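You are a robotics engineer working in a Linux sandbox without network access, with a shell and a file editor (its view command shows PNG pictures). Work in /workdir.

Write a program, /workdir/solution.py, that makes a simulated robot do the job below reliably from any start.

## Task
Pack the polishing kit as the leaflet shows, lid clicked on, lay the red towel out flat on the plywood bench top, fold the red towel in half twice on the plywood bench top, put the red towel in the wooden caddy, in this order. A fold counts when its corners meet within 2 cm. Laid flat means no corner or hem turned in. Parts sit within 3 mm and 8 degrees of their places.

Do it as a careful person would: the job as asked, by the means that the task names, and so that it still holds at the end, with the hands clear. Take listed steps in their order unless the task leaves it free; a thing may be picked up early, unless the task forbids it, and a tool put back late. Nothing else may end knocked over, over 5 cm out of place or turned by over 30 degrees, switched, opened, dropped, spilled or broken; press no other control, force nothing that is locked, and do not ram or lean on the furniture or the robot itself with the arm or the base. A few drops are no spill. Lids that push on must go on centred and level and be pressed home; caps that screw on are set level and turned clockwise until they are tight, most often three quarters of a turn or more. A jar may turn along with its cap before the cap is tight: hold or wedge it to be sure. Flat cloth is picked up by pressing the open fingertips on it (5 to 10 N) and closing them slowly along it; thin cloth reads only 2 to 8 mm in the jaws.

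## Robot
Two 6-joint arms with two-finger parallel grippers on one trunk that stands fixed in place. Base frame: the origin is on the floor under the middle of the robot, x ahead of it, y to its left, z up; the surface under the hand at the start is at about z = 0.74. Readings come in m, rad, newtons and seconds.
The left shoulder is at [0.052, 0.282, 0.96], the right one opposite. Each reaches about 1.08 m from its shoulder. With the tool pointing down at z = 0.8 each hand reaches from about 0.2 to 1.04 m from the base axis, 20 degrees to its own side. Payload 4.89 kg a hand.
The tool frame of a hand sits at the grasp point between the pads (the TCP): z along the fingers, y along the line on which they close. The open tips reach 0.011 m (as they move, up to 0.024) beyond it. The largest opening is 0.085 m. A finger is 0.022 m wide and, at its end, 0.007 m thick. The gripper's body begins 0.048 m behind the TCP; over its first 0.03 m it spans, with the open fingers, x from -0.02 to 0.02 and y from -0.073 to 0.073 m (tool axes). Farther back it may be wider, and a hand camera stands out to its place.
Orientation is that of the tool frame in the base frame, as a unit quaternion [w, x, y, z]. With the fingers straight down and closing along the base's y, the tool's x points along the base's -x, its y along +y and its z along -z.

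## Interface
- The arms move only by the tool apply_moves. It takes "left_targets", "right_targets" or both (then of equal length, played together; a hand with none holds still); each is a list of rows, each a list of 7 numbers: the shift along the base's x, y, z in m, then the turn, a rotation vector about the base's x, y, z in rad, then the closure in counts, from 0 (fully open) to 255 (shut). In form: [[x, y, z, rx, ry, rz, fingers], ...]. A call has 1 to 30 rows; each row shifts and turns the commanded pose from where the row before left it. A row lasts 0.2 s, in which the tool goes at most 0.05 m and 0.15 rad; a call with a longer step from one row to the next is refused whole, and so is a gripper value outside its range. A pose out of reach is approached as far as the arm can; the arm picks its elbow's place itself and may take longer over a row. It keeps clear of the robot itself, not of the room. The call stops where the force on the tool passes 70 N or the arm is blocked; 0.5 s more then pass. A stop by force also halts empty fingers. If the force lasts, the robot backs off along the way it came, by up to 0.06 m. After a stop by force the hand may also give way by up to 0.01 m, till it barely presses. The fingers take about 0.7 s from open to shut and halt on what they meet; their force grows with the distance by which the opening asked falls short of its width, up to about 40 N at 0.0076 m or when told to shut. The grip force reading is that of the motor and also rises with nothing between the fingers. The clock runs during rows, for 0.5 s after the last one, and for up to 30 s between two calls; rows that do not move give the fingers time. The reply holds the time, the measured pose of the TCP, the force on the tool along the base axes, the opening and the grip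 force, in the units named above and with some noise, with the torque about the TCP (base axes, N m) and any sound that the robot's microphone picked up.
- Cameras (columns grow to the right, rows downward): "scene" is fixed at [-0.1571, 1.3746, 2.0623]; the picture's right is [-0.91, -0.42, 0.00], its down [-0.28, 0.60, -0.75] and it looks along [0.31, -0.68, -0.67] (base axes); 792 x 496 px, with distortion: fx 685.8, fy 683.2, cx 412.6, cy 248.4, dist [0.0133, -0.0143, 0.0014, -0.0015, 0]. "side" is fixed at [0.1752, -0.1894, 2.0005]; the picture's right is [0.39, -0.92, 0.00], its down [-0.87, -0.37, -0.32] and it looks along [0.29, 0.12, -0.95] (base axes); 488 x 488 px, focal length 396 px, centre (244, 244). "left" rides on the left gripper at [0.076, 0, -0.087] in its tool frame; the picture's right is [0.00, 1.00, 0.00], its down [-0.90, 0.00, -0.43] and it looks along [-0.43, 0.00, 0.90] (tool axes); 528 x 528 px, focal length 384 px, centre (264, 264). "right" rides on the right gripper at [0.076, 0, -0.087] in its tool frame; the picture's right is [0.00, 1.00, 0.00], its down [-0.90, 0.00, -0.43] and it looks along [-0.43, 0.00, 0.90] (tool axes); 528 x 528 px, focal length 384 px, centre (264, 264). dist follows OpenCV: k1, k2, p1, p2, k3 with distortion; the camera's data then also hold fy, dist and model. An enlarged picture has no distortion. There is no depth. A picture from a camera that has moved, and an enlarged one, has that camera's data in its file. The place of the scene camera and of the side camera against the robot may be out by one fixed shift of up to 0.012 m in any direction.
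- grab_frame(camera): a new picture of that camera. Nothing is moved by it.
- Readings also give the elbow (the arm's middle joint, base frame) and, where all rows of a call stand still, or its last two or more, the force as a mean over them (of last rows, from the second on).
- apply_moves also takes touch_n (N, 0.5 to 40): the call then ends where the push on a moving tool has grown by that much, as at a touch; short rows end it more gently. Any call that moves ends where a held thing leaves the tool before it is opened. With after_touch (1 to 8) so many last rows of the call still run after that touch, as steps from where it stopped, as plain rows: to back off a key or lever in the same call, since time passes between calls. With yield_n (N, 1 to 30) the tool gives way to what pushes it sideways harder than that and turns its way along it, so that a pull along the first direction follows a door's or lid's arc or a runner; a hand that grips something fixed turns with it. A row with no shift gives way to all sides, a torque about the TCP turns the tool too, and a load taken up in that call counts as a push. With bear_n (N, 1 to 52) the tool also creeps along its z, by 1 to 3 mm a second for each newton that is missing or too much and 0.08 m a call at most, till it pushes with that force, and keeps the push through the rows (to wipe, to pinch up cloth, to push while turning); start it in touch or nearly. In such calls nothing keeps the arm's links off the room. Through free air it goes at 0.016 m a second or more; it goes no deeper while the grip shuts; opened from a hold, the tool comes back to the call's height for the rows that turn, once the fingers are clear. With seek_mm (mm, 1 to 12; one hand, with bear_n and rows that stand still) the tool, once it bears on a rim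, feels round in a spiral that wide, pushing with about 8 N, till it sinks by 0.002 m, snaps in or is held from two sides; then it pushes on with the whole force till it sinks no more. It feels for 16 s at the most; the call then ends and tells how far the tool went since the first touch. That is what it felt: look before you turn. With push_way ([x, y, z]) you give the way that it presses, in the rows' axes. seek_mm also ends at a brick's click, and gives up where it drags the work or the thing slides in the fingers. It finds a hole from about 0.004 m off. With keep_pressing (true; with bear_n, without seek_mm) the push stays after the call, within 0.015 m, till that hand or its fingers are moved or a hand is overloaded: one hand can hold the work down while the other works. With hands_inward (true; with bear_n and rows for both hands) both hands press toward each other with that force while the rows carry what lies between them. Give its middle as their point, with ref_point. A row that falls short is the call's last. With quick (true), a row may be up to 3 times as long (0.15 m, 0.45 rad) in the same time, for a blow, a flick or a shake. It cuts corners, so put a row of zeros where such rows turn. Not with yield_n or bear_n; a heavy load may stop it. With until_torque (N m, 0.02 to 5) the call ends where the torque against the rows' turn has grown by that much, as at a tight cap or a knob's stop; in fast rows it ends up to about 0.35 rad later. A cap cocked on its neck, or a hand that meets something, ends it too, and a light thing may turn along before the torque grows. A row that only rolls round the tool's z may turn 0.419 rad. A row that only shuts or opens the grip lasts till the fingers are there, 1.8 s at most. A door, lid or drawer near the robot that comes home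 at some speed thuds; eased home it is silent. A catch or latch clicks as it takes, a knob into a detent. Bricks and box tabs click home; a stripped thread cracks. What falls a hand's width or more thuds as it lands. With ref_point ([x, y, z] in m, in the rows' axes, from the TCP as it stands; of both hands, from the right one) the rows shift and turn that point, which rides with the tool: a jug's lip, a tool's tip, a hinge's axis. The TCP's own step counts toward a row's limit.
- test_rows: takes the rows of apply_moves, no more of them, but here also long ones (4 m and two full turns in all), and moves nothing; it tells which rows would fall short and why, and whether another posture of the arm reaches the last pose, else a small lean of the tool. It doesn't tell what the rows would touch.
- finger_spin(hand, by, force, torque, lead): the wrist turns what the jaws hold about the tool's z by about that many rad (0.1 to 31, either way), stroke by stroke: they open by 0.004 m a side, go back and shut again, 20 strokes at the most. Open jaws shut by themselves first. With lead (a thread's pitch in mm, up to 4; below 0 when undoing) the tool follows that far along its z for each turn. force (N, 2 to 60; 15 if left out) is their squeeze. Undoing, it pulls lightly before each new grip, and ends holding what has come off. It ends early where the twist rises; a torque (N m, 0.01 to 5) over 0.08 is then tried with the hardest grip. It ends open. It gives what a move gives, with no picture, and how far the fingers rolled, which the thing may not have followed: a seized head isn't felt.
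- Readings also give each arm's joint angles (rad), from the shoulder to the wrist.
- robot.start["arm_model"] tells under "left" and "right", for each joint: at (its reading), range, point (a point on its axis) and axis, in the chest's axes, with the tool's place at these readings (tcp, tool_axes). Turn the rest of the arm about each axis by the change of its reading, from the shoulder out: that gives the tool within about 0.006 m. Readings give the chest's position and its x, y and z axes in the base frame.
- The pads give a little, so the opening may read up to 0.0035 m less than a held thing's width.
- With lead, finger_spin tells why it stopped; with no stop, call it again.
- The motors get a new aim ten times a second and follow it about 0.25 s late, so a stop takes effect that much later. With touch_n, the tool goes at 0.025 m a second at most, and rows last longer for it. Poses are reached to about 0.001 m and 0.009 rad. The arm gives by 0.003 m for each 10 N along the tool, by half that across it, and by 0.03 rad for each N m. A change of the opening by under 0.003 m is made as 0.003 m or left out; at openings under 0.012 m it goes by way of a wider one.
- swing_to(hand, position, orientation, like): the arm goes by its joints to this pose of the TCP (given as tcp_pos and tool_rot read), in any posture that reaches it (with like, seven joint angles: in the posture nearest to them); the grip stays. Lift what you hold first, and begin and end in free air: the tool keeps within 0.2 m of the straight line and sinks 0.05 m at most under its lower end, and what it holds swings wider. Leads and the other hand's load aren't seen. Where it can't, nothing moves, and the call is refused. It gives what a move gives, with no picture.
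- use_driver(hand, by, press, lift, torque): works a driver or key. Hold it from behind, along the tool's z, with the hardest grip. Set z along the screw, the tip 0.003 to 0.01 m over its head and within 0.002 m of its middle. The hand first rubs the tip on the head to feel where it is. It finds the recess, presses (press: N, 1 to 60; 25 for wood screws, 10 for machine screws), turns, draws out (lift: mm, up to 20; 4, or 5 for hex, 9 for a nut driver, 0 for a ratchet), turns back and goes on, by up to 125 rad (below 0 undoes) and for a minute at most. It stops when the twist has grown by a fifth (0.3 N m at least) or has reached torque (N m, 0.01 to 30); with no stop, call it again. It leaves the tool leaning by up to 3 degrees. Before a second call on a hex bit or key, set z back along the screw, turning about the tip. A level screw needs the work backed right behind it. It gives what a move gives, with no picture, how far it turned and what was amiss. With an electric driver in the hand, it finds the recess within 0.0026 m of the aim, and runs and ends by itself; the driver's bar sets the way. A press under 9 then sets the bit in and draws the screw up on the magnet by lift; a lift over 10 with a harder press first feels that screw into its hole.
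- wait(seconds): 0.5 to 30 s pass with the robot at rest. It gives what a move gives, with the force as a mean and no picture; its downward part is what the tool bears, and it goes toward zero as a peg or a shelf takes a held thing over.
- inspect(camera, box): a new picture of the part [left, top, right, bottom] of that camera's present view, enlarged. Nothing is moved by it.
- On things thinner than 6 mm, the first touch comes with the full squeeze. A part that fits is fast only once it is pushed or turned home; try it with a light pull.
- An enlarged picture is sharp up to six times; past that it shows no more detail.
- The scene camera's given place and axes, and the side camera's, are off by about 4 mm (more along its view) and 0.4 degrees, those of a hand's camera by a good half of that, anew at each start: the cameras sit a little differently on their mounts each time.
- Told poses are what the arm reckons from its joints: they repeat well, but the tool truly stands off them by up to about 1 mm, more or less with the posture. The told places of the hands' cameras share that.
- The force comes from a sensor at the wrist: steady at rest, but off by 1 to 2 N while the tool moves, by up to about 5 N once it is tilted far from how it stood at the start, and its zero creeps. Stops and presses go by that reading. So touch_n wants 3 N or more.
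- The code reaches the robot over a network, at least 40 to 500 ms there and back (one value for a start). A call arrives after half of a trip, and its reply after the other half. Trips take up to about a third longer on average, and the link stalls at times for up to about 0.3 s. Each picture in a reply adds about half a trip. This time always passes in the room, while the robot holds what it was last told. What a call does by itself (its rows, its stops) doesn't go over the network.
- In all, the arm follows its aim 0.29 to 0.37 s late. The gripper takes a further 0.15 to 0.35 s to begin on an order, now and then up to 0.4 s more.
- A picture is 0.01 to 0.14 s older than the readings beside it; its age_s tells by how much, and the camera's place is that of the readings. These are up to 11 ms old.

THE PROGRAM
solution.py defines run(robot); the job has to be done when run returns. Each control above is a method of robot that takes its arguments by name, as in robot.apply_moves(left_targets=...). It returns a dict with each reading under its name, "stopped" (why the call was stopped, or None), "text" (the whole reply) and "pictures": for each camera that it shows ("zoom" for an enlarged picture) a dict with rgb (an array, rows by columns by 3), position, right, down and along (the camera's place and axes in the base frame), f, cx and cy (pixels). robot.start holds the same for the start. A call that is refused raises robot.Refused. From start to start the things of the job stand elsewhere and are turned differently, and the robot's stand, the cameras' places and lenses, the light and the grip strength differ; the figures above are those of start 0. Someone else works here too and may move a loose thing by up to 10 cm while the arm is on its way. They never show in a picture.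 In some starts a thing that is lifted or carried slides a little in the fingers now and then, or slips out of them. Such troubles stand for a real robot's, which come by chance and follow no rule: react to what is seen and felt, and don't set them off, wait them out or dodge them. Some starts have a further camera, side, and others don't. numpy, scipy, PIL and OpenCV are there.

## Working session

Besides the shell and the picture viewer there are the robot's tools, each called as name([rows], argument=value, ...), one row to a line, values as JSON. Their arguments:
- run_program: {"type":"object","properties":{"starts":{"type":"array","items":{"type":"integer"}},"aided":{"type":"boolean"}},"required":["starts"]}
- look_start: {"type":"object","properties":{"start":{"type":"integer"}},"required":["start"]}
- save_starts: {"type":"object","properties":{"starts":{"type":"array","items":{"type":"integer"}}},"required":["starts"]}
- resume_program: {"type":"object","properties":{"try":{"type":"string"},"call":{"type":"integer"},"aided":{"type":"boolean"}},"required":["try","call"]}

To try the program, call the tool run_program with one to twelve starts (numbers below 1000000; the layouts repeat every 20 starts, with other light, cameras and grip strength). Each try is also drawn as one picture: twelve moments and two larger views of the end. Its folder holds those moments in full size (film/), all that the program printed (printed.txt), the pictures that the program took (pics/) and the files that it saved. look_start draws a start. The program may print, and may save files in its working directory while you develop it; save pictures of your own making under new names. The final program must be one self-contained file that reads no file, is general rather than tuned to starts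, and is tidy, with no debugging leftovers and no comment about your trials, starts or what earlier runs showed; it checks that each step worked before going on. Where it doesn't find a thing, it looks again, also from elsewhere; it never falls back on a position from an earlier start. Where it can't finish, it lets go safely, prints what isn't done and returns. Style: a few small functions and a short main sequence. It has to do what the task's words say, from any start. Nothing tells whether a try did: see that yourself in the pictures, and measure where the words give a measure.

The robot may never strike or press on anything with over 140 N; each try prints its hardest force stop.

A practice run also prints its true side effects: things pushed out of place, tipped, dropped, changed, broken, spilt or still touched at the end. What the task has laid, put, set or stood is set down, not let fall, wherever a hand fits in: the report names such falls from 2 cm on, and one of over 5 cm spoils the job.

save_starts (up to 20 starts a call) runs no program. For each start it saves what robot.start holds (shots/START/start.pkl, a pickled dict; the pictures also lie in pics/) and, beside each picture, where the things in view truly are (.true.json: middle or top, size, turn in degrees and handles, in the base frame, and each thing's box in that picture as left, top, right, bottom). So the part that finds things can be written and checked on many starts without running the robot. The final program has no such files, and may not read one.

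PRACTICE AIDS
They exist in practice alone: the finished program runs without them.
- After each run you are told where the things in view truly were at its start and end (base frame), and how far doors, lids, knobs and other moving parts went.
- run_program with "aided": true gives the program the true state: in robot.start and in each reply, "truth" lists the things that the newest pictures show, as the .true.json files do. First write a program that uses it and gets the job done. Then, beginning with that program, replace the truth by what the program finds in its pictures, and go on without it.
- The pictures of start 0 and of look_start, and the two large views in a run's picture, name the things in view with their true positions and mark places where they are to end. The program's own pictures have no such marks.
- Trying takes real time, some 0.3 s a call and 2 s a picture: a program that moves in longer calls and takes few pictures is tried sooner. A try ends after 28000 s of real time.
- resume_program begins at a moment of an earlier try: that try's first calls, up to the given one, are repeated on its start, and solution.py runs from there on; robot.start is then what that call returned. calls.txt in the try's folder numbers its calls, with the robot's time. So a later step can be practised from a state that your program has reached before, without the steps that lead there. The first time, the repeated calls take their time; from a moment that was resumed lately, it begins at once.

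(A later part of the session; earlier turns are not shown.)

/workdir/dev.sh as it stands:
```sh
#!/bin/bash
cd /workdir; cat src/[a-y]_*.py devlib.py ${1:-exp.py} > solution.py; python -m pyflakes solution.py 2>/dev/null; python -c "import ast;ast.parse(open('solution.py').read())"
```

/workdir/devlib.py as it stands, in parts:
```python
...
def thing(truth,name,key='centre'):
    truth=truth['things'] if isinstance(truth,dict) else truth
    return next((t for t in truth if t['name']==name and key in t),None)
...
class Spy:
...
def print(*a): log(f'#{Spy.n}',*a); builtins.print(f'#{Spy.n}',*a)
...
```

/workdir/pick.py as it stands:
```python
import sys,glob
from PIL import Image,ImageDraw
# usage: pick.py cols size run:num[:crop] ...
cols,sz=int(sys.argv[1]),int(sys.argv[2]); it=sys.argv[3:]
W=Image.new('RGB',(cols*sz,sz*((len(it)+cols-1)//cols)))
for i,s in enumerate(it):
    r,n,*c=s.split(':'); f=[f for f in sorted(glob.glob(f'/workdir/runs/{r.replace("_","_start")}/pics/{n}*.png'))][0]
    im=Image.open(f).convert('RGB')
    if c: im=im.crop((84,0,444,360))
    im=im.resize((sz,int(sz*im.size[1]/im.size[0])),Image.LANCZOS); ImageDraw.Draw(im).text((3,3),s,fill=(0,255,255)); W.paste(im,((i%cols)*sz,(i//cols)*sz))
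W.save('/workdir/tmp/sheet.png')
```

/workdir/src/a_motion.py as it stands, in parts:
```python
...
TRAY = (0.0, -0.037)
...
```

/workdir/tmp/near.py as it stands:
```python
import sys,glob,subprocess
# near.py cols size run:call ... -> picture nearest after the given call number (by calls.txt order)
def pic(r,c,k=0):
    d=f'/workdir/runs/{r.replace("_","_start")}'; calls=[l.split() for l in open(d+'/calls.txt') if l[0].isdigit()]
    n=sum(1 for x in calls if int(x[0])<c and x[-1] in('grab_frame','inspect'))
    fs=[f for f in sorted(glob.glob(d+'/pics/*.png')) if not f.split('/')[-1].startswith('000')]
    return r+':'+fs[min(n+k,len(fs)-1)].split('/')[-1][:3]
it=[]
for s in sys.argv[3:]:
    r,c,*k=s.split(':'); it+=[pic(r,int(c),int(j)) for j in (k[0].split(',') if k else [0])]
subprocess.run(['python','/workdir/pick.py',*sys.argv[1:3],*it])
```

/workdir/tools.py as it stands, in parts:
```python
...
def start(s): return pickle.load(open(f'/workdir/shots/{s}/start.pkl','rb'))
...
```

View /workdir/tmp/sheet.png

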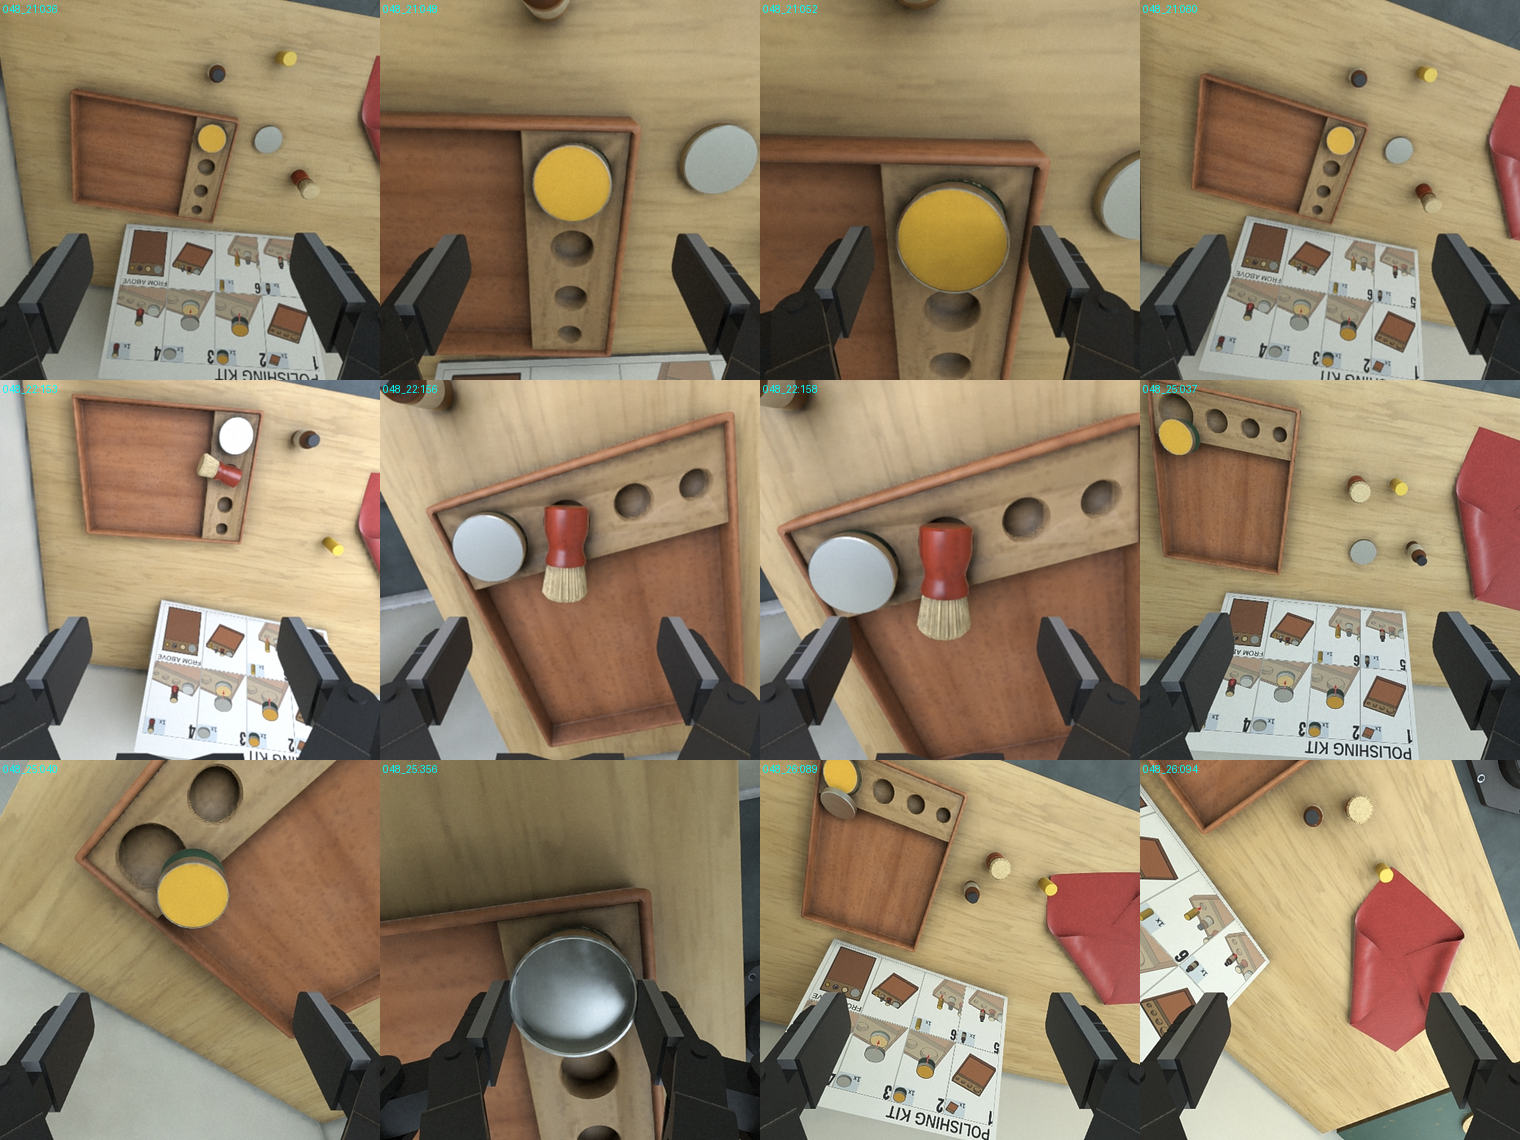

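```bash
cd /workdir; grep -l "snap" runs/*/printed.txt | wc -l; grep -E "slipped|slid in|has moved|not where|blocked|not between|not in the hand|does not (go|sit)" runs/*/printed.txt | grep -vE "runs/0(14|48)" | cut -c1-130 | sort | uniq -c | head -50
```

```text
18
      1 runs/012_start1/printed.txt:    raise Trouble(f"the way down to the {part.name} is blocked")
      1 runs/012_start1/printed.txt:<run_path>.Trouble: the way down to the wax tin is blocked
      1 runs/012_start7/printed.txt:    raise Trouble(f"the {part.name} is not in the hand")
      1 runs/012_start7/printed.txt:<run_path>.Trouble: the wax tin is not in the hand
      1 runs/012_start8/printed.txt:    raise Trouble(f"the way down to the {part.name} is blocked")
      1 runs/012_start8/printed.txt:<run_path>.Trouble: the way down to the phial is blocked
      1 runs/013_start14/printed.txt:#108 TROUBLE the place for the wax stick is not where it was [0.64, -0.461, 0.894, -1.993, -0.396, -0
      1 runs/013_start14/printed.txt:#116 TROUBLE the place for the wax stick is not where it was [0.637, -0.459, 0.895, -1.991, -0.397, -
      1 runs/013_start14/printed.txt:#124 TROUBLE the place for the wax stick is not where it was [0.637, -0.46, 0.894, -2.0, -0.405, -0.0
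      1 runs/013_start14/printed.txt:#132 TROUBLE the place for the wax stick is not where it was [0.638, -0.459, 0.894, -1.998, -0.401, 0
      1 runs/013_start16/printed.txt:#108 TROUBLE the brush does not sit in its place [0.687, -0.374, 0.887, 0.799, 0.106, 0.006]
      1 runs/013_start16/printed.txt:#116 TROUBLE the place for the brush is not where it was [0.688, -0.374, 0.892, 0.794, 0.101, 0.001]
      1 runs/013_start16/printed.txt:#124 TROUBLE the place for the brush is not where it was [0.688, -0.376, 0.891, 0.8, 0.101, -0.003]
      1 runs/013_start16/printed.txt:#132 TROUBLE the place for the brush is not where it was [0.687, -0.374, 0.892, 0.8, 0.098, 0.0]
      1 runs/013_start16/printed.txt:#140 TROUBLE the place for the brush is not where it was [0.687, -0.374, 0.892, 0.791, 0.1, 0.0]
      1 runs/013_start16/printed.txt:#148 TROUBLE the place for the brush is not where it was [0.687, -0.375, 0.892, 0.8, 0.099, -0.002]
      1 runs/013_start16/printed.txt:#156 TROUBLE the place for the brush is not where it was [0.688, -0.375, 0.893, 0.796, 0.101, 0.008]
      1 runs/013_start16/printed.txt:#164 TROUBLE the place for the brush is not where it was [0.687, -0.375, 0.892, 0.8, 0.105, 0.003]
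      1 runs/013_start16/printed.txt:#48 TROUBLE the tin lid is not between the fingers [0.604, -0.084, 0.762, 0.0, 0.004, 0.002]
      1 runs/036_start12/printed.txt:    raise Trouble("the hem is not between the fingers")
      1 runs/036_start12/printed.txt:<run_path>.Trouble: the hem is not between the fingers
      1 runs/046_start0/printed.txt:Trying again: the brush has slid in the fingers
      1 runs/046_start7/printed.txt:Trying again: the brush has slid in the fingers
      4 runs/047_start4/printed.txt:Trying again: the brush has slid in the fingers
```

```bash
cd /workdir; cat > exp.py <<'E'
def begin(job):
    tr=job.robot.start.get('truth'); b=thing(tr,'plywood bench top','top') if tr else None
    job.true_front=b['top'][0]-0.35 if b else 0
main=run
def run(robot):
    import re
    main(Spy(robot))
    L=open('log.txt').read().split('\n')
    builtins.print('spreads',sum('spread' in l for l in L),'slides',sum(' slid open' in l for l in L),'gaps',*[re.search(r'(FOLDS \d|TRAY)',l).group()[-1]+':'+re.search(r'GAP (\d+)',l).group(1) for l in L if re.search('(FOLDS [12]|TRAY).*GAP',l)])
E
./dev.sh
```

```text
(no output)
```

run_program(starts=[21,22,25,26,27,28,31,34,37,39,49,53], aided=true)

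```text
start 21: the program ran to its end; ended at 874 s after 402 calls; force stops 0; side effects: none; picture: runs/049_start21/film.png
truly, at the start (base frame, m): wooden caddy middle [0.749, -0.358, 0.755], turned -2.0 degrees; wax tin middle [0.777, -0.127, 0.755], turned -88.0 degrees; round waxing brush middle [0.739, -0.043, 0.776], turned 24.0 degrees; phial of polish middle [0.56, -0.261, 0.776], turned -47.0 degrees; carnauba stick middle [0.521, -0.15, 0.765], turned 50.0 degrees; tin lid middle [0.668, -0.132, 0.745], turned -139.0 degrees; red towel middle [0.634, 0.195, 0.744], its own corners [[0.594, 0.166, 0.742], [0.493, 0.013, 0.741], [0.634, 0.237, 0.742], [0.787, 0.369, 0.741]], 68% lying open; plywood bench top top [0.79, -0.035, 0.74], turned -90.0 degrees; wooden caddy top [0.748, -0.395, 0.745], turned -2.0 degrees
truly, at the end (base frame, m): wooden caddy middle [0.748, -0.358, 0.755], turned -1.0 degrees; wax tin middle [0.674, -0.244, 0.767], turned -76.0 degrees; round waxing brush middle [0.736, -0.246, 0.788], turned 25.0 degrees; phial of polish middle [0.791, -0.247, 0.788], turned -47.0 degrees; carnauba stick middle [0.839, -0.248, 0.777], turned 51.0 degrees; tin lid middle [0.674, -0.244, 0.779], turned -140.0 degrees; red towel middle [0.481, 0.038, 0.739], its own corners [[0.426, -0.027, 0.708], [0.428, -0.036, 0.705], [0.433, -0.033, 0.704], [0.412, -0.039, 0.717]], 23% lying open; plywood bench top top [0.79, -0.035, 0.74], turned -90.0 degrees; wooden caddy top [0.747, -0.395, 0.745], turned -1.0 degrees
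#46 Trying again: the tin lid is not between the fingers
#235 Trying again: the hem does not lie flat between the fingers
#345 Trying again: the hem does not lie flat between the fingers
#373 Trying again: the hem does not lie flat between the fingers
#401 Stopped: the hem does not lie flat between the fingers. Not done: put it in the caddy
spreads 6 slides 7 gaps 1:11 1:12 2:5 2:6 2:19 2:18

start 22: the program ran to its end; ended at 590 s after 294 calls; force stops 0; side effects: none; picture: runs/049_start22/film.png
truly, at the start (base frame, m): wooden caddy middle [0.619, -0.336, 0.755], turned 6.0 degrees; wax tin middle [0.819, 0.041, 0.755], turned 124.0 degrees; round waxing brush middle [0.794, -0.154, 0.776], turned 0.0 degrees; phial of polish middle [0.518, -0.114, 0.776], turned -86.0 degrees; carnauba stick middle [0.698, 0.013, 0.765], turned -165.0 degrees; tin lid middle [0.837, -0.061, 0.745], turned -80.0 degrees; red towel middle [0.689, 0.226, 0.744], its own corners [[0.65, 0.197, 0.742], [0.552, 0.041, 0.741], [0.688, 0.268, 0.742], [0.838, 0.403, 0.741]], 68% lying open; plywood bench top top [0.79, 0.015, 0.74], turned -90.0 degrees; wooden caddy top [0.623, -0.373, 0.745], turned 6.0 degrees
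truly, at the end (base frame, m): wooden caddy middle [0.62, -0.336, 0.755], turned 6.0 degrees; wax tin middle [0.532, -0.232, 0.767], turned 124.0 degrees; round waxing brush middle [0.594, -0.225, 0.788], turned 0.0 degrees; phial of polish middle [0.648, -0.22, 0.788], turned -85.0 degrees; carnauba stick middle [0.697, -0.214, 0.777], turned -166.0 degrees; tin lid middle [0.532, -0.232, 0.779], turned -92.0 degrees; red towel middle [0.608, -0.378, 0.749], its own corners [[0.532, -0.457, 0.749], [0.535, -0.465, 0.748], [0.536, -0.463, 0.746], [0.54, -0.459, 0.751]], 26% lying open; plywood bench top top [0.79, 0.015, 0.74], turned -90.0 degrees; wooden caddy top [0.623, -0.372, 0.745], turned 6.0 degrees
spreads 4 slides 4 gaps 1:2 1:3 2:9 2:9 Y:8

start 25: the program ran to its end; ended at 770 s after 322 calls; force stops 0; side effects: none; picture: runs/049_start25/film.png
truly, at the start (base frame, m): wooden caddy middle [0.76, -0.482, 0.755], turned 88.0 degrees; wax tin middle [0.897, -0.293, 0.755], turned 104.0 degrees; round waxing brush middle [0.717, -0.243, 0.776], turned -179.0 degrees; phial of polish middle [0.826, -0.101, 0.776], turned -154.0 degrees; carnauba stick middle [0.705, -0.17, 0.765], turned -142.0 degrees; tin lid middle [0.85, -0.202, 0.745], turned -47.0 degrees; red towel middle [0.768, 0.095, 0.744], its own corners [[0.722, 0.076, 0.742], [0.589, -0.051, 0.741], [0.777, 0.136, 0.742], [0.955, 0.231, 0.741]], 68% lying open; plywood bench top top [0.89, -0.135, 0.74], turned -90.0 degrees; wooden caddy top [0.797, -0.484, 0.745], turned 88.0 degrees
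truly, at the end (base frame, m): wooden caddy middle [0.761, -0.48, 0.755], turned 87.0 degrees; wax tin middle [0.646, -0.551, 0.767], turned 12.0 degrees; round waxing brush middle [0.648, -0.488, 0.788], turned 125.0 degrees; phial of polish middle [0.651, -0.433, 0.788], turned 126.0 degrees; carnauba stick middle [0.654, -0.385, 0.777], turned 138.0 degrees; tin lid middle [0.646, -0.551, 0.779], turned 21.0 degrees; red towel middle [0.807, -0.478, 0.75], its own corners [[0.896, -0.406, 0.749], [0.891, -0.403, 0.748], [0.887, -0.407, 0.746], [0.893, -0.414, 0.751]], 26% lying open; plywood bench top top [0.89, -0.135, 0.74], turned -90.0 degrees; wooden caddy top [0.798, -0.481, 0.745], turned 87.0 degrees
#16 Trying again: the wax tin has moved
#80 Trying again: the brush is not between the fingers
#258 Trying again: the hem does not lie flat between the fingers
spreads 4 slides 4 gaps 1:12 1:11 1:10 2:14 2:13 Y:11

start 26: the program ran to its end; ended at 618 s after 276 calls; force stops 0; side effects: none; picture: runs/049_start26/film.png
truly, at the start (base frame, m): wooden caddy middle [0.752, -0.422, 0.755], turned 88.0 degrees; wax tin middle [0.884, -0.216, 0.755], turned -97.0 degrees; round waxing brush middle [0.691, -0.214, 0.776], turned 116.0 degrees; phial of polish middle [0.752, -0.241, 0.776], turned -125.0 degrees; carnauba stick middle [0.701, -0.108, 0.765], turned 82.0 degrees; tin lid middle [0.851, -0.098, 0.745], turned 179.0 degrees; red towel middle [0.776, 0.108, 0.744], its own corners [[0.745, 0.07, 0.742], [0.684, -0.102, 0.745], [0.766, 0.148, 0.742], [0.882, 0.313, 0.741]], 68% lying open; plywood bench top top [0.89, -0.085, 0.74], turned -90.0 degrees; wooden caddy top [0.789, -0.424, 0.745], turned 88.0 degrees
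truly, at the end (base frame, m): wooden caddy middle [0.752, -0.422, 0.755], turned 87.0 degrees; wax tin middle [0.637, -0.494, 0.767], turned -97.0 degrees; round waxing brush middle [0.639, -0.431, 0.788], turned -175.0 degrees; phial of polish middle [0.641, -0.376, 0.788], turned -56.0 degrees; carnauba stick middle [0.644, -0.328, 0.777], turned 161.0 degrees; tin lid middle [0.637, -0.494, 0.779], turned 180.0 degrees; red towel middle [0.799, -0.433, 0.752], its own corners [[0.862, -0.521, 0.749], [0.867, -0.521, 0.748], [0.865, -0.518, 0.746], [0.862, -0.517, 0.751]], 25% lying open; plywood bench top top [0.89, -0.085, 0.74], turned -90.0 degrees; wooden caddy top [0.789, -0.424, 0.745], turned 87.0 degrees
spreads 5 slides 3 gaps 1:5 1:4 2:7 2:6 Y:6

start 27: the program ran to its end; ended at 716 s after 300 calls; force stops 0; side effects: none; picture: runs/049_start27/film.png
truly, at the start (base frame, m): wooden caddy middle [0.691, -0.268, 0.755], turned -91.0 degrees; wax tin middle [0.771, -0.012, 0.755], turned 172.0 degrees; round waxing brush middle [0.864, -0.079, 0.776], turned -67.0 degrees; phial of polish middle [0.599, -0.038, 0.776], turned 176.0 degrees; carnauba stick middle [0.666, -0.062, 0.765], turned 42.0 degrees; tin lid middle [0.766, -0.098, 0.745], turned 88.0 degrees; red towel middle [0.695, 0.205, 0.744], its own corners [[0.653, 0.179, 0.742], [0.539, 0.035, 0.741], [0.698, 0.246, 0.742], [0.861, 0.365, 0.741]], 68% lying open; plywood bench top top [0.84, 0.015, 0.74], turned -90.0 degrees; wooden caddy top [0.654, -0.268, 0.745], turned -91.0 degrees
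truly, at the end (base frame, m): wooden caddy middle [0.689, -0.267, 0.755], turned -91.0 degrees; wax tin middle [0.803, -0.191, 0.767], turned 138.0 degrees; round waxing brush middle [0.801, -0.255, 0.788], turned -147.0 degrees; phial of polish middle [0.8, -0.31, 0.788], turned 96.0 degrees; carnauba stick middle [0.8, -0.358, 0.777], turned -39.0 degrees; tin lid middle [0.803, -0.191, 0.779], turned 20.0 degrees; red towel middle [0.643, -0.274, 0.75], its own corners [[0.557, -0.346, 0.749], [0.554, -0.342, 0.747], [0.56, -0.346, 0.746], [0.561, -0.347, 0.751]], 26% lying open; plywood bench top top [0.84, 0.015, 0.74], turned -90.0 degrees; wooden caddy top [0.652, -0.267, 0.745], turned -91.0 degrees
#59 Trying again: the brush has moved
#76 Trying again: the brush has slid in the fingers
spreads 4 slides 4 gaps 1:6 1:7 2:6 2:5 Y:8

start 28: the program ran to its end; ended at 575 s after 271 calls; force stops 0; side effects: none; picture: runs/049_start28/film.png
truly, at the start (base frame, m): wooden caddy middle [0.721, -0.292, 0.755], turned 104.0 degrees; wax tin middle [0.878, -0.03, 0.755], turned -172.0 degrees; round waxing brush middle [0.534, -0.042, 0.776], turned -161.0 degrees; phial of polish middle [0.717, 0.006, 0.776], turned 72.0 degrees; carnauba stick middle [0.634, -0.023, 0.765], turned -69.0 degrees; tin lid middle [0.731, -0.092, 0.745], turned 98.0 degrees; red towel middle [0.719, 0.257, 0.744], its own corners [[0.676, 0.234, 0.742], [0.555, 0.096, 0.741], [0.725, 0.299, 0.742], [0.893, 0.409, 0.741]], 67% lying open; plywood bench top top [0.84, 0.015, 0.74], turned -90.0 degrees; wooden caddy top [0.757, -0.283, 0.745], turned 104.0 degrees
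truly, at the end (base frame, m): wooden caddy middle [0.721, -0.291, 0.755], turned 104.0 degrees; wax tin middle [0.631, -0.393, 0.767], turned 153.0 degrees; round waxing brush middle [0.616, -0.332, 0.788], turned 142.0 degrees; phial of polish middle [0.603, -0.278, 0.788], turned 15.0 degrees; carnauba stick middle [0.591, -0.231, 0.777], turned -137.0 degrees; tin lid middle [0.631, -0.393, 0.779], turned 52.0 degrees; red towel middle [0.763, -0.288, 0.749], its own corners [[0.858, -0.348, 0.749], [0.86, -0.347, 0.748], [0.856, -0.342, 0.746], [0.856, -0.346, 0.751]], 26% lying open; plywood bench top top [0.84, 0.015, 0.74], turned -90.0 degrees; wooden caddy top [0.757, -0.282, 0.745], turned 104.0 degrees
spreads 4 slides 3 gaps 1:5 1:4 2:4 2:4 Y:6

start 31: the program ran to its end; ended at 702 s after 301 calls; force stops 0; side effects: none; picture: runs/049_start31/film.png
truly, at the start (base frame, m): wooden caddy middle [0.684, -0.364, 0.755], turned -31.0 degrees; wax tin middle [0.761, -0.022, 0.755], turned -90.0 degrees; round waxing brush middle [0.59, -0.05, 0.776], turned 129.0 degrees; phial of polish middle [0.5, -0.086, 0.776], turned -31.0 degrees; carnauba stick middle [0.521, -0.033, 0.765], turned -73.0 degrees; tin lid middle [0.789, -0.107, 0.745], turned 138.0 degrees; red towel middle [0.668, 0.239, 0.744], its own corners [[0.622, 0.222, 0.742], [0.485, 0.099, 0.741], [0.678, 0.28, 0.742], [0.859, 0.37, 0.741]], 68% lying open; plywood bench top top [0.79, 0.015, 0.74], turned -90.0 degrees; wooden caddy top [0.665, -0.396, 0.745], turned -31.0 degrees
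truly, at the end (base frame, m): wooden caddy middle [0.683, -0.363, 0.755], turned -31.0 degrees; wax tin middle [0.675, -0.228, 0.767], turned -79.0 degrees; round waxing brush middle [0.728, -0.26, 0.788], turned 106.0 degrees; phial of polish middle [0.775, -0.288, 0.788], turned -77.0 degrees; carnauba stick middle [0.817, -0.312, 0.777], turned -96.0 degrees; tin lid middle [0.675, -0.228, 0.779], turned 137.0 degrees; red towel middle [0.671, -0.391, 0.752], its own corners [[0.777, -0.373, 0.749], [0.779, -0.377, 0.748], [0.779, -0.369, 0.746], [0.779, -0.372, 0.75]], 26% lying open; plywood bench top top [0.79, 0.015, 0.74], turned -90.0 degrees; wooden caddy top [0.664, -0.395, 0.745], turned -31.0 degrees
spreads 4 slides 5 gaps 1:9 1:8 2:9 2:8 Y:8

start 34: the program ran to its end; ended at 893 s after 426 calls; force stops 0; side effects: none; picture: runs/049_start34/film.png
truly, at the start (base frame, m): wooden caddy middle [0.575, -0.339, 0.755], turned -116.0 degrees; wax tin middle [0.695, -0.104, 0.755], turned 71.0 degrees; round waxing brush middle [0.612, 0.009, 0.776], turned -165.0 degrees; phial of polish middle [0.433, -0.056, 0.776], turned 111.0 degrees; carnauba stick middle [0.387, 0.111, 0.765], turned 179.0 degrees; tin lid middle [0.568, -0.09, 0.745], turned -49.0 degrees; red towel middle [0.577, 0.262, 0.744], its own corners [[0.532, 0.242, 0.742], [0.403, 0.112, 0.741], [0.586, 0.303, 0.742], [0.761, 0.402, 0.741]], 68% lying open; plywood bench top top [0.69, 0.015, 0.74], turned -90.0 degrees; wooden caddy top [0.542, -0.323, 0.745], turned -116.0 degrees; leaflet middle [0.893, -0.034, 0.873], turned -91.0 degrees
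truly, at the end (base frame, m): wooden caddy middle [0.576, -0.337, 0.755], turned -117.0 degrees; wax tin middle [0.711, -0.32, 0.767], turned 70.0 degrees; round waxing brush middle [0.682, -0.376, 0.788], turned -110.0 degrees; phial of polish middle [0.657, -0.425, 0.788], turned -2.0 degrees; carnauba stick middle [0.635, -0.467, 0.777], turned -114.0 degrees; tin lid middle [0.711, -0.32, 0.779], turned -49.0 degrees; red towel middle [0.531, -0.317, 0.751], its own corners [[0.424, -0.339, 0.749], [0.423, -0.337, 0.748], [0.424, -0.347, 0.746], [0.429, -0.349, 0.751]], 26% lying open; plywood bench top top [0.69, 0.015, 0.74], turned -90.0 degrees; wooden caddy top [0.543, -0.32, 0.745], turned -117.0 degrees
#231 Trying again: the towel does not lie flat
spreads 18 slides 4 gaps 1:10 1:10 2:10 2:10 Y:13

start 37: the program ran to its end; ended at 578 s after 297 calls; force stops 0; side effects: none; picture: runs/049_start37/film.png
truly, at the start (base frame, m): wooden caddy middle [0.683, -0.376, 0.755], turned 18.0 degrees; wax tin middle [0.778, -0.049, 0.755], turned -3.0 degrees; round waxing brush middle [0.584, -0.07, 0.776], turned -38.0 degrees; phial of polish middle [0.485, -0.049, 0.776], turned -170.0 degrees; carnauba stick middle [0.6, -0.148, 0.765], turned -24.0 degrees; tin lid middle [0.693, -0.005, 0.745], turned 99.0 degrees; red towel middle [0.629, 0.244, 0.744], its own corners [[0.595, 0.209, 0.742], [0.524, 0.039, 0.741], [0.621, 0.285, 0.742], [0.746, 0.443, 0.741]], 68% lying open; plywood bench top top [0.79, 0.015, 0.74], turned -90.0 degrees; wooden caddy top [0.694, -0.411, 0.745], turned 18.0 degrees
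truly, at the end (base frame, m): wooden caddy middle [0.681, -0.375, 0.755], turned 18.0 degrees; wax tin middle [0.574, -0.292, 0.767], turned -3.0 degrees; round waxing brush middle [0.633, -0.273, 0.788], turned -27.0 degrees; phial of polish middle [0.685, -0.256, 0.788], turned -170.0 degrees; carnauba stick middle [0.731, -0.241, 0.777], turned -12.0 degrees; tin lid middle [0.574, -0.292, 0.779], turned 99.0 degrees; red towel middle [0.681, -0.417, 0.749], its own corners [[0.625, -0.516, 0.749], [0.631, -0.516, 0.748], [0.633, -0.513, 0.746], [0.629, -0.514, 0.751]], 26% lying open; plywood bench top top [0.79, 0.015, 0.74], turned -90.0 degrees; wooden caddy top [0.692, -0.411, 0.745], turned 18.0 degrees
spreads 4 slides 5 gaps 1:5 1:5 2:10 2:9 Y:8

start 39: the program ran to its end; ended at 1309 s after 493 calls; force stops 0; side effects: none; picture: runs/049_start39/film.png
truly, at the start (base frame, m): wooden caddy middle [0.667, -0.377, 0.755], turned 23.0 degrees; wax tin middle [0.714, 0.014, 0.755], turned -94.0 degrees; round waxing brush middle [0.522, -0.031, 0.776], turned -92.0 degrees; phial of polish middle [0.481, -0.14, 0.776], turned 170.0 degrees; carnauba stick middle [0.776, -0.119, 0.765], turned -22.0 degrees; tin lid middle [0.812, -0.054, 0.745], turned 85.0 degrees; red towel middle [0.653, 0.262, 0.744], its own corners [[0.607, 0.244, 0.742], [0.471, 0.121, 0.741], [0.663, 0.303, 0.742], [0.843, 0.394, 0.741]], 68% lying open; plywood bench top top [0.79, 0.015, 0.74], turned -90.0 degrees; wooden caddy top [0.681, -0.411, 0.745], turned 23.0 degrees; leaflet middle [1.001, -0.21, 0.873], turned -96.0 degrees
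truly, at the end (base frame, m): wooden caddy middle [0.667, -0.377, 0.755], turned 23.0 degrees; wax tin middle [0.553, -0.303, 0.767], turned -94.0 degrees; round waxing brush middle [0.61, -0.279, 0.788], turned -80.0 degrees; phial of polish middle [0.661, -0.258, 0.788], turned -178.0 degrees; carnauba stick middle [0.706, -0.24, 0.777], turned -10.0 degrees; tin lid middle [0.553, -0.303, 0.779], turned 62.0 degrees; red towel middle [0.682, 0.054, 0.749], its own corners [[0.507, 0.212, 0.741], [0.648, -0.001, 0.741], [0.859, -0.091, 0.741], [0.713, 0.094, 0.741]], 24% lying open; plywood bench top top [0.79, 0.015, 0.74], turned -90.0 degrees; wooden caddy top [0.681, -0.411, 0.745], turned 23.0 degrees
#246 Trying again: the towel does not lie flat
#368 Trying again: the towel does not lie flat
#492 Stopped: the towel does not lie flat. Not done: lay the towel flat; fold the towel; fold it again; put it in the caddy
spreads 30 slides 0 gaps

start 49: the program ran to its end; ended at 643 s after 294 calls; force stops 0; side effects: none; picture: runs/049_start49/film.png
truly, at the start (base frame, m): wooden caddy middle [0.824, -0.503, 0.755], turned 8.0 degrees; wax tin middle [0.898, -0.139, 0.755], turned 18.0 degrees; round waxing brush middle [0.986, -0.274, 0.776], turned -80.0 degrees; phial of polish middle [0.831, -0.218, 0.776], turned -137.0 degrees; carnauba stick middle [0.74, -0.26, 0.765], turned 18.0 degrees; tin lid middle [0.795, -0.093, 0.745], turned -3.0 degrees; red towel middle [0.753, 0.137, 0.744], its own corners [[0.709, 0.117, 0.742], [0.581, -0.015, 0.741], [0.761, 0.179, 0.742], [0.935, 0.28, 0.741]], 68% lying open; plywood bench top top [0.89, -0.085, 0.74], turned -90.0 degrees; wooden caddy top [0.829, -0.54, 0.745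], turned 8.0 degrees
truly, at the end (base frame, m): wooden caddy middle [0.823, -0.502, 0.755], turned 8.0 degrees; wax tin middle [0.733, -0.401, 0.767], turned 19.0 degrees; round waxing brush middle [0.794, -0.393, 0.788], turned -79.0 degrees; phial of polish middle [0.849, -0.385, 0.788], turned -137.0 degrees; carnauba stick middle [0.897, -0.379, 0.777], turned 18.0 degrees; tin lid middle [0.733, -0.401, 0.779], turned -3.0 degrees; red towel middle [0.82, -0.542, 0.748], its own corners [[0.749, -0.629, 0.75], [0.751, -0.633, 0.748], [0.753, -0.627, 0.746], [0.752, -0.627, 0.752]], 27% lying open; plywood bench top top [0.89, -0.085, 0.74], turned -90.0 degrees; wooden caddy top [0.828, -0.539, 0.745], turned 8.0 degrees
#74 Trying again: the brush has slid in the fingers
spreads 4 slides 3 gaps 1:7 1:6 2:7 2:7 Y:6

start 53: the program ran to its end; ended at 609 s after 290 calls; force stops 0; side effects: none; picture: runs/049_start53/film.png
truly, at the start (base frame, m): wooden caddy middle [0.678, -0.313, 0.755], turned -90.0 degrees; wax tin middle [0.824, -0.116, 0.755], turned -46.0 degrees; round waxing brush middle [0.561, -0.14, 0.776], turned -112.0 degrees; phial of polish middle [0.627, -0.086, 0.776], turned 107.0 degrees; carnauba stick middle [0.667, -0.155, 0.765], turned 68.0 degrees; tin lid middle [0.721, -0.086, 0.745], turned 87.0 degrees; red towel middle [0.69, 0.194, 0.744], its own corners [[0.659, 0.155, 0.742], [0.603, -0.019, 0.741], [0.678, 0.234, 0.742], [0.789, 0.402, 0.741]], 68% lying open; plywood bench top top [0.84, -0.035, 0.74], turned -90.0 degrees; wooden caddy top [0.641, -0.313, 0.745], turned -90.0 degrees; leaflet middle [0.997, -0.235, 0.873], turned -97.0 degrees
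truly, at the end (base frame, m): wooden caddy middle [0.676, -0.315, 0.755], turned -90.0 degrees; wax tin middle [0.788, -0.237, 0.767], turned -85.0 degrees; round waxing brush middle [0.787, -0.3, 0.788], turned -21.0 degrees; phial of polish middle [0.788, -0.355, 0.788], turned -173.0 degrees; carnauba stick middle [0.788, -0.403, 0.777], turned 80.0 degrees; tin lid middle [0.788, -0.237, 0.779], turned 85.0 degrees; red towel middle [0.633, -0.319, 0.749], its own corners [[0.555, -0.4, 0.749], [0.554, -0.4, 0.748], [0.557, -0.397, 0.746], [0.556, -0.398, 0.751]], 26% lying open; plywood bench top top [0.84, -0.035, 0.74], turned -90.0 degrees; wooden caddy top [0.639, -0.315, 0.745], turned -90.0 degrees
#23 Trying again: the wax tin slipped out
spreads 4 slides 3 gaps 1:8 1:7 2:9 2:8 Y:4
```

```bash
cd /workdir; echo == 21; sed -n '/spread/,$p' runs/049_start21/log.txt | cut -c1-165; echo == 34; grep -E "spread|plan|!|miss|travel" runs/049_start34/log.txt | cut -c1-140 | head -30;  echo == 39; grep -E "spread|plan|!|miss|travel" runs/049_start39/log.txt | cut -c1-140 | head -20
```

```text
== 21
#150 spread open 0.680 top 25 box 435x215 fill 0.730 area 0.645 GAP 81 [[-40, -71]]
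#162 spread open 0.420 top 31 box 409x199 fill 0.494 area 0.380 diag 224 447
#171 spread open 0.820 top 31 box 323x320 fill 0.794 area 0.774 diag 459 404
#180 spread open 0.990 top 5 box 325x321 fill 0.955 area 0.938 diag 453 467
#189 spread open 0.970 top 14 box 323x321 fill 0.939 area 0.921 diag 464 452
#198 spread open 1.000 top 4 box 323x320 fill 0.969 area 0.948 diag 457 466
#203 FOLDS 0 open 1.000 top 4 box 326x326 fill 0.967 area 0.971 diag 457 466
#203 front [-2.]
#210 slid open 0.970 top 5 box 331x323 fill 0.948 area 0.958 diag 451 463
#210 overhang [20.8 22.3] true [  19.   17. -100. -100.]
#217 slid open 0.940 top 4 box 332x310 fill 0.944 area 0.916 diag 447 457
#217 overhang [26.3 27.9] true [  17.   16. -100. -100.]
#224 fold -0.300 0.700 (0, 0)
    shut w 2.4 9.7 x [-20  -6 299 289] y [ -8 301 -13 315] z [22 11  1  1] far moved [[-5, 3], [-14, 5]]
#235 Trying again: the hem does not lie flat between the fingers
#240 FOLDS 0 open 0.930 top 7 box 327x314 fill 0.926 area 0.898 diag 432 453
#240 front [-1.]
#249 slid open 0.950 top 3 box 328x319 fill 0.950 area 0.940 diag 444 458
#249 overhang [27.4 27.8] true [  18.    7. -100. -100.]
#256 fold -0.300 0.700 (0, 0)
    shut w 2.9 2.0 x [-17   0 302 297] y [-14 299 -16 312] z [25  4  1  1] far moved [[-2, 3], [-7, 2]]
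    down w 2.4 2.0 x [ 7 -2 23 19] y [-15 299 -20 308] z [39 15  1  1] far moved [[-2, 3], [-6, 2]]
#275 FOLDS 1 open 0.500 top 17 box 332x161 fill 0.955 area 0.484 GAP 11 [[3, -1], [-8, -8]]
#282 FOLDS 1 open 0.510 top 17 box 331x162 fill 0.957 area 0.485 GAP 12 [[0, 4], [7, -10]]
#289 slid open 0.510 top 16 box 333x164 fill 0.942 area 0.484 GAP 13 [[0, 3], [2, -13]]
#289 overhang [23.1 23.2] true [  21.   19. -100. -100.]
#295 fold -0.300 0.700 (-0.3, -0.3)
    shut w 3.5 2.9 x [ -7 -13 302 302] y [139 136 133 137] z [17 21  1  3] far moved [[-6, 3], [-6, 4]]
    down w 4.8 2.9 x [ 4  4 22 22] y [139 135 140 144] z [25 34  1  3] far moved [[0, 2], [0, 3]]
#314 FOLDS 2 open 0.260 top 20 box 173x166 fill 0.925 area 0.251 GAP 5 [[0, 4], [-4, 0], [-3, 0]]
#322 FOLDS 2 open 0.260 top 21 box 171x165 fill 0.945 area 0.253 GAP 6 [[0, -4], [4, 1], [5, -1]]
#329 slid open 0.250 top 20 box 172x160 fill 0.926 area 0.240 GAP 10 [[0, -4], [-1, 3], [-10, -2]]
#329 overhang [28.7 28.7] true [27. 18. 17. 17.]
#333 stow 0.015 [-1.    0.03] [-1.6 -0.   0. ]
    shut w 85.1 7.3 x [-27 -33 -34 -22] y [-59 -42 -49 -45] z [ 24  16  14 -17] far moved [[-22, 14], [-10, 14]]
#345 Trying again: the hem does not lie flat between the fingers
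#350 FOLDS 2 open 0.230 top 20 box 170x142 fill 0.925 area 0.210 GAP 19 [[-2, -2], [-5, 3], [-19, -5]]
#357 slid open 0.240 top 20 box 172x159 fill 0.937 area 0.242 GAP 14 [[-1, -2], [-2, 7], [-11, -4]]
#357 overhang [25.2 26.1] true [25. 16. 15. 14.]
#361 stow 0.015 [-1.    0.03] [-1.6 -0.   0. ]
    shut w 85.1 12.1 x [-23 -28 -28 -24] y [-62 -45 -56 -52] z [ 20   9   5 -10] far moved [[-18, 5], [-15, 7]]
#373 Trying again: the hem does not lie flat between the fingers
#378 FOLDS 2 open 0.240 top 20 box 170x154 fill 0.937 area 0.232 GAP 18 [[-1, -3], [-3, 10], [-13, -5]]
#385 slid open 0.240 top 20 box 172x158 fill 0.945 area 0.243 GAP 18 [[-2, -3], [-3, 11], [-13, -5]]
#385 overhang [26.6 26.2] true [25. 15. 14. 12.]
#389 stow 0.015 [-1.    0.03] [-1.6 -0.   0. ]
    shut w 85.1 7.3 x [-30 -33 -34 -18] y [-60 -40 -47 -47] z [ 19  11   9 -17] far moved [[-24, 15], [-10, 12]]
#401 Stopped: the hem does not lie flat between the fingers. Not done: put it in the caddy
== 34
#52 ! apply_moves stopped in row 12 (right hand): the force on the tool changed by as much as was asked; the commanded pose now lies on the 
#107 ! apply_moves stopped in row 18 (right hand): the arm was blocked; the commanded pose is now the measured one []
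#107 travel []
#134 spread open 0.680 top 25 box 439x215 fill 0.733 area 0.655 GAP 81 [[-54, -61]]
#150 spread open 0.430 top 31 box 397x206 fill 0.499 area 0.385 diag 235 444
#162 spread open 0.740 top 30 box 328x322 fill 0.699 area 0.696 diag 452 331
#171 spread open 0.830 top 29 box 316x315 fill 0.853 area 0.801 diag 421 419
#180 spread open 0.860 top 24 box 329x318 fill 0.833 area 0.822 diag 461 393
#189 spread open 0.880 top 24 box 315x315 fill 0.899 area 0.843 diag 432 427
#198 spread open 0.900 top 24 box 331x320 fill 0.863 area 0.862 diag 463 397
#207 spread open 0.900 top 24 box 317x317 fill 0.903 area 0.859 diag 436 426
#216 spread open 0.940 top 20 box 326x325 fill 0.897 area 0.894 diag 463 405
#225 spread open 0.910 top 20 box 319x316 fill 0.915 area 0.872 diag 437 425
#236 spread open 0.940 top 18 box 325x324 fill 0.902 area 0.893 diag 464 403
#245 spread open 0.910 top 18 box 321x317 fill 0.910 area 0.874 diag 436 420
#254 spread open 0.910 top 21 box 326x324 fill 0.876 area 0.871 diag 463 392
#263 spread open 0.930 top 16 box 322x320 fill 0.910 area 0.887 diag 440 417
#272 spread open 0.920 top 21 box 324x323 fill 0.890 area 0.882 diag 463 398
#281 spread open 0.930 top 19 box 323x321 fill 0.917 area 0.897 diag 440 431
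#290 spread open 0.910 top 20 box 325x322 fill 0.876 area 0.865 diag 463 430
#299 spread open 0.980 top 7 box 325x324 fill 0.959 area 0.951 diag 460 463
#370 ! apply_moves stopped in row 5 (right hand): the held thing left the tool; the commanded pose is now the measured one []
== 39
#50 ! apply_moves stopped in row 13 (right hand): the force on the tool changed by as much as was asked; the commanded pose now lies on the 
#131 spread open 0.680 top 25 box 439x217 fill 0.730 area 0.657 GAP 81 [[-56, -59]]
#143 spread open 0.420 top 31 box 402x198 fill 0.514 area 0.386 diag 227 445
#153 spread open 0.800 top 32 box 325x324 fill 0.777 area 0.774 diag 463 330
#165 spread open 0.390 top 19 box 445x190 fill 0.442 area 0.353 diag 464 175
#177 spread open 0.300 top 25 box 442x155 fill 0.404 area 0.261 diag 463 148
#189 spread open 0.280 top 20 box 450x132 fill 0.423 area 0.238 diag 466 147
#201 spread open 0.270 top 24 box 448x130 fill 0.424 area 0.234 diag 465 144
#213 spread open 0.270 top 24 box 445x133 fill 0.422 area 0.235 diag 465 148
#225 spread open 0.250 top 28 box 454x102 fill 0.487 area 0.214 GAP 116 [[-91, -73]]
#237 spread open 0.240 top 26 box 451x97 fill 0.503 area 0.209 GAP 110 [[-86, -70]]
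#249 spread open 0.260 top 27 box 450x106 fill 0.487 area 0.218 GAP 119 [[-94, -74]]
#261 spread open 0.250 top 26 box 449x102 fill 0.489 area 0.212 GAP 115 [[-89, -74]]
#273 spread open 0.240 top 28 box 451x100 fill 0.479 area 0.205 GAP 114 [[-85, -76]]
#285 spread open 0.230 top 29 box 450x99 fill 0.477 area 0.202 GAP 111 [[-81, -77]]
#297 spread open 0.240 top 28 box 451x100 fill 0.474 area 0.203 GAP 113 [[-80, -80]]
#309 spread open 0.230 top 27 box 450x100 fill 0.480 area 0.203 GAP 112 [[-77, -82]]
#321 spread open 0.240 top 28 box 450x99 fill 0.478 area 0.202 GAP 112 [[-76, -83]]
#333 spread open 0.230 top 27 box 450x100 fill 0.472 area 0.201 GAP 113 [[-76, -84]]
#345 spread open 0.240 top 27 box 451x102 fill 0.469 area 0.203 GAP 114 [[-74, -87]]
```

```bash
cd /workdir; python tmp/near.py 5 300 049_39:143 049_39:153 049_39:165 049_39:177 049_39:237 049_34:150 049_34:162 049_34:171 049_34:180 049_34:225 049_21:210 049_21:217 049_21:240 049_21:329 049_21:340; grep -n "apply\|grab" runs/049_start39/calls.txt | sed -n '140,158p'
```

```text
141:141 273.8 s apply_moves
142:142 277.9 s apply_moves
143:143 278.0 s grab_frame
145:145 284.4 s apply_moves
146:146 285.8 s apply_moves
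147:147 287.7 s apply_moves
148:148 294.4 s apply_moves
149:149 296.2 s apply_moves
150:150 297.5 s apply_moves
151:151 301.5 s apply_moves
152:152 305.8 s apply_moves
153:153 305.9 s grab_frame
155:155 311.1 s apply_moves
156:156 312.5 s apply_moves
157:157 314.4 s apply_moves
158:158 322.6 s apply_moves
159:159 324.7 s apply_moves
160:160 326.9 s apply_moves
161:161 329.4 s apply_moves
```

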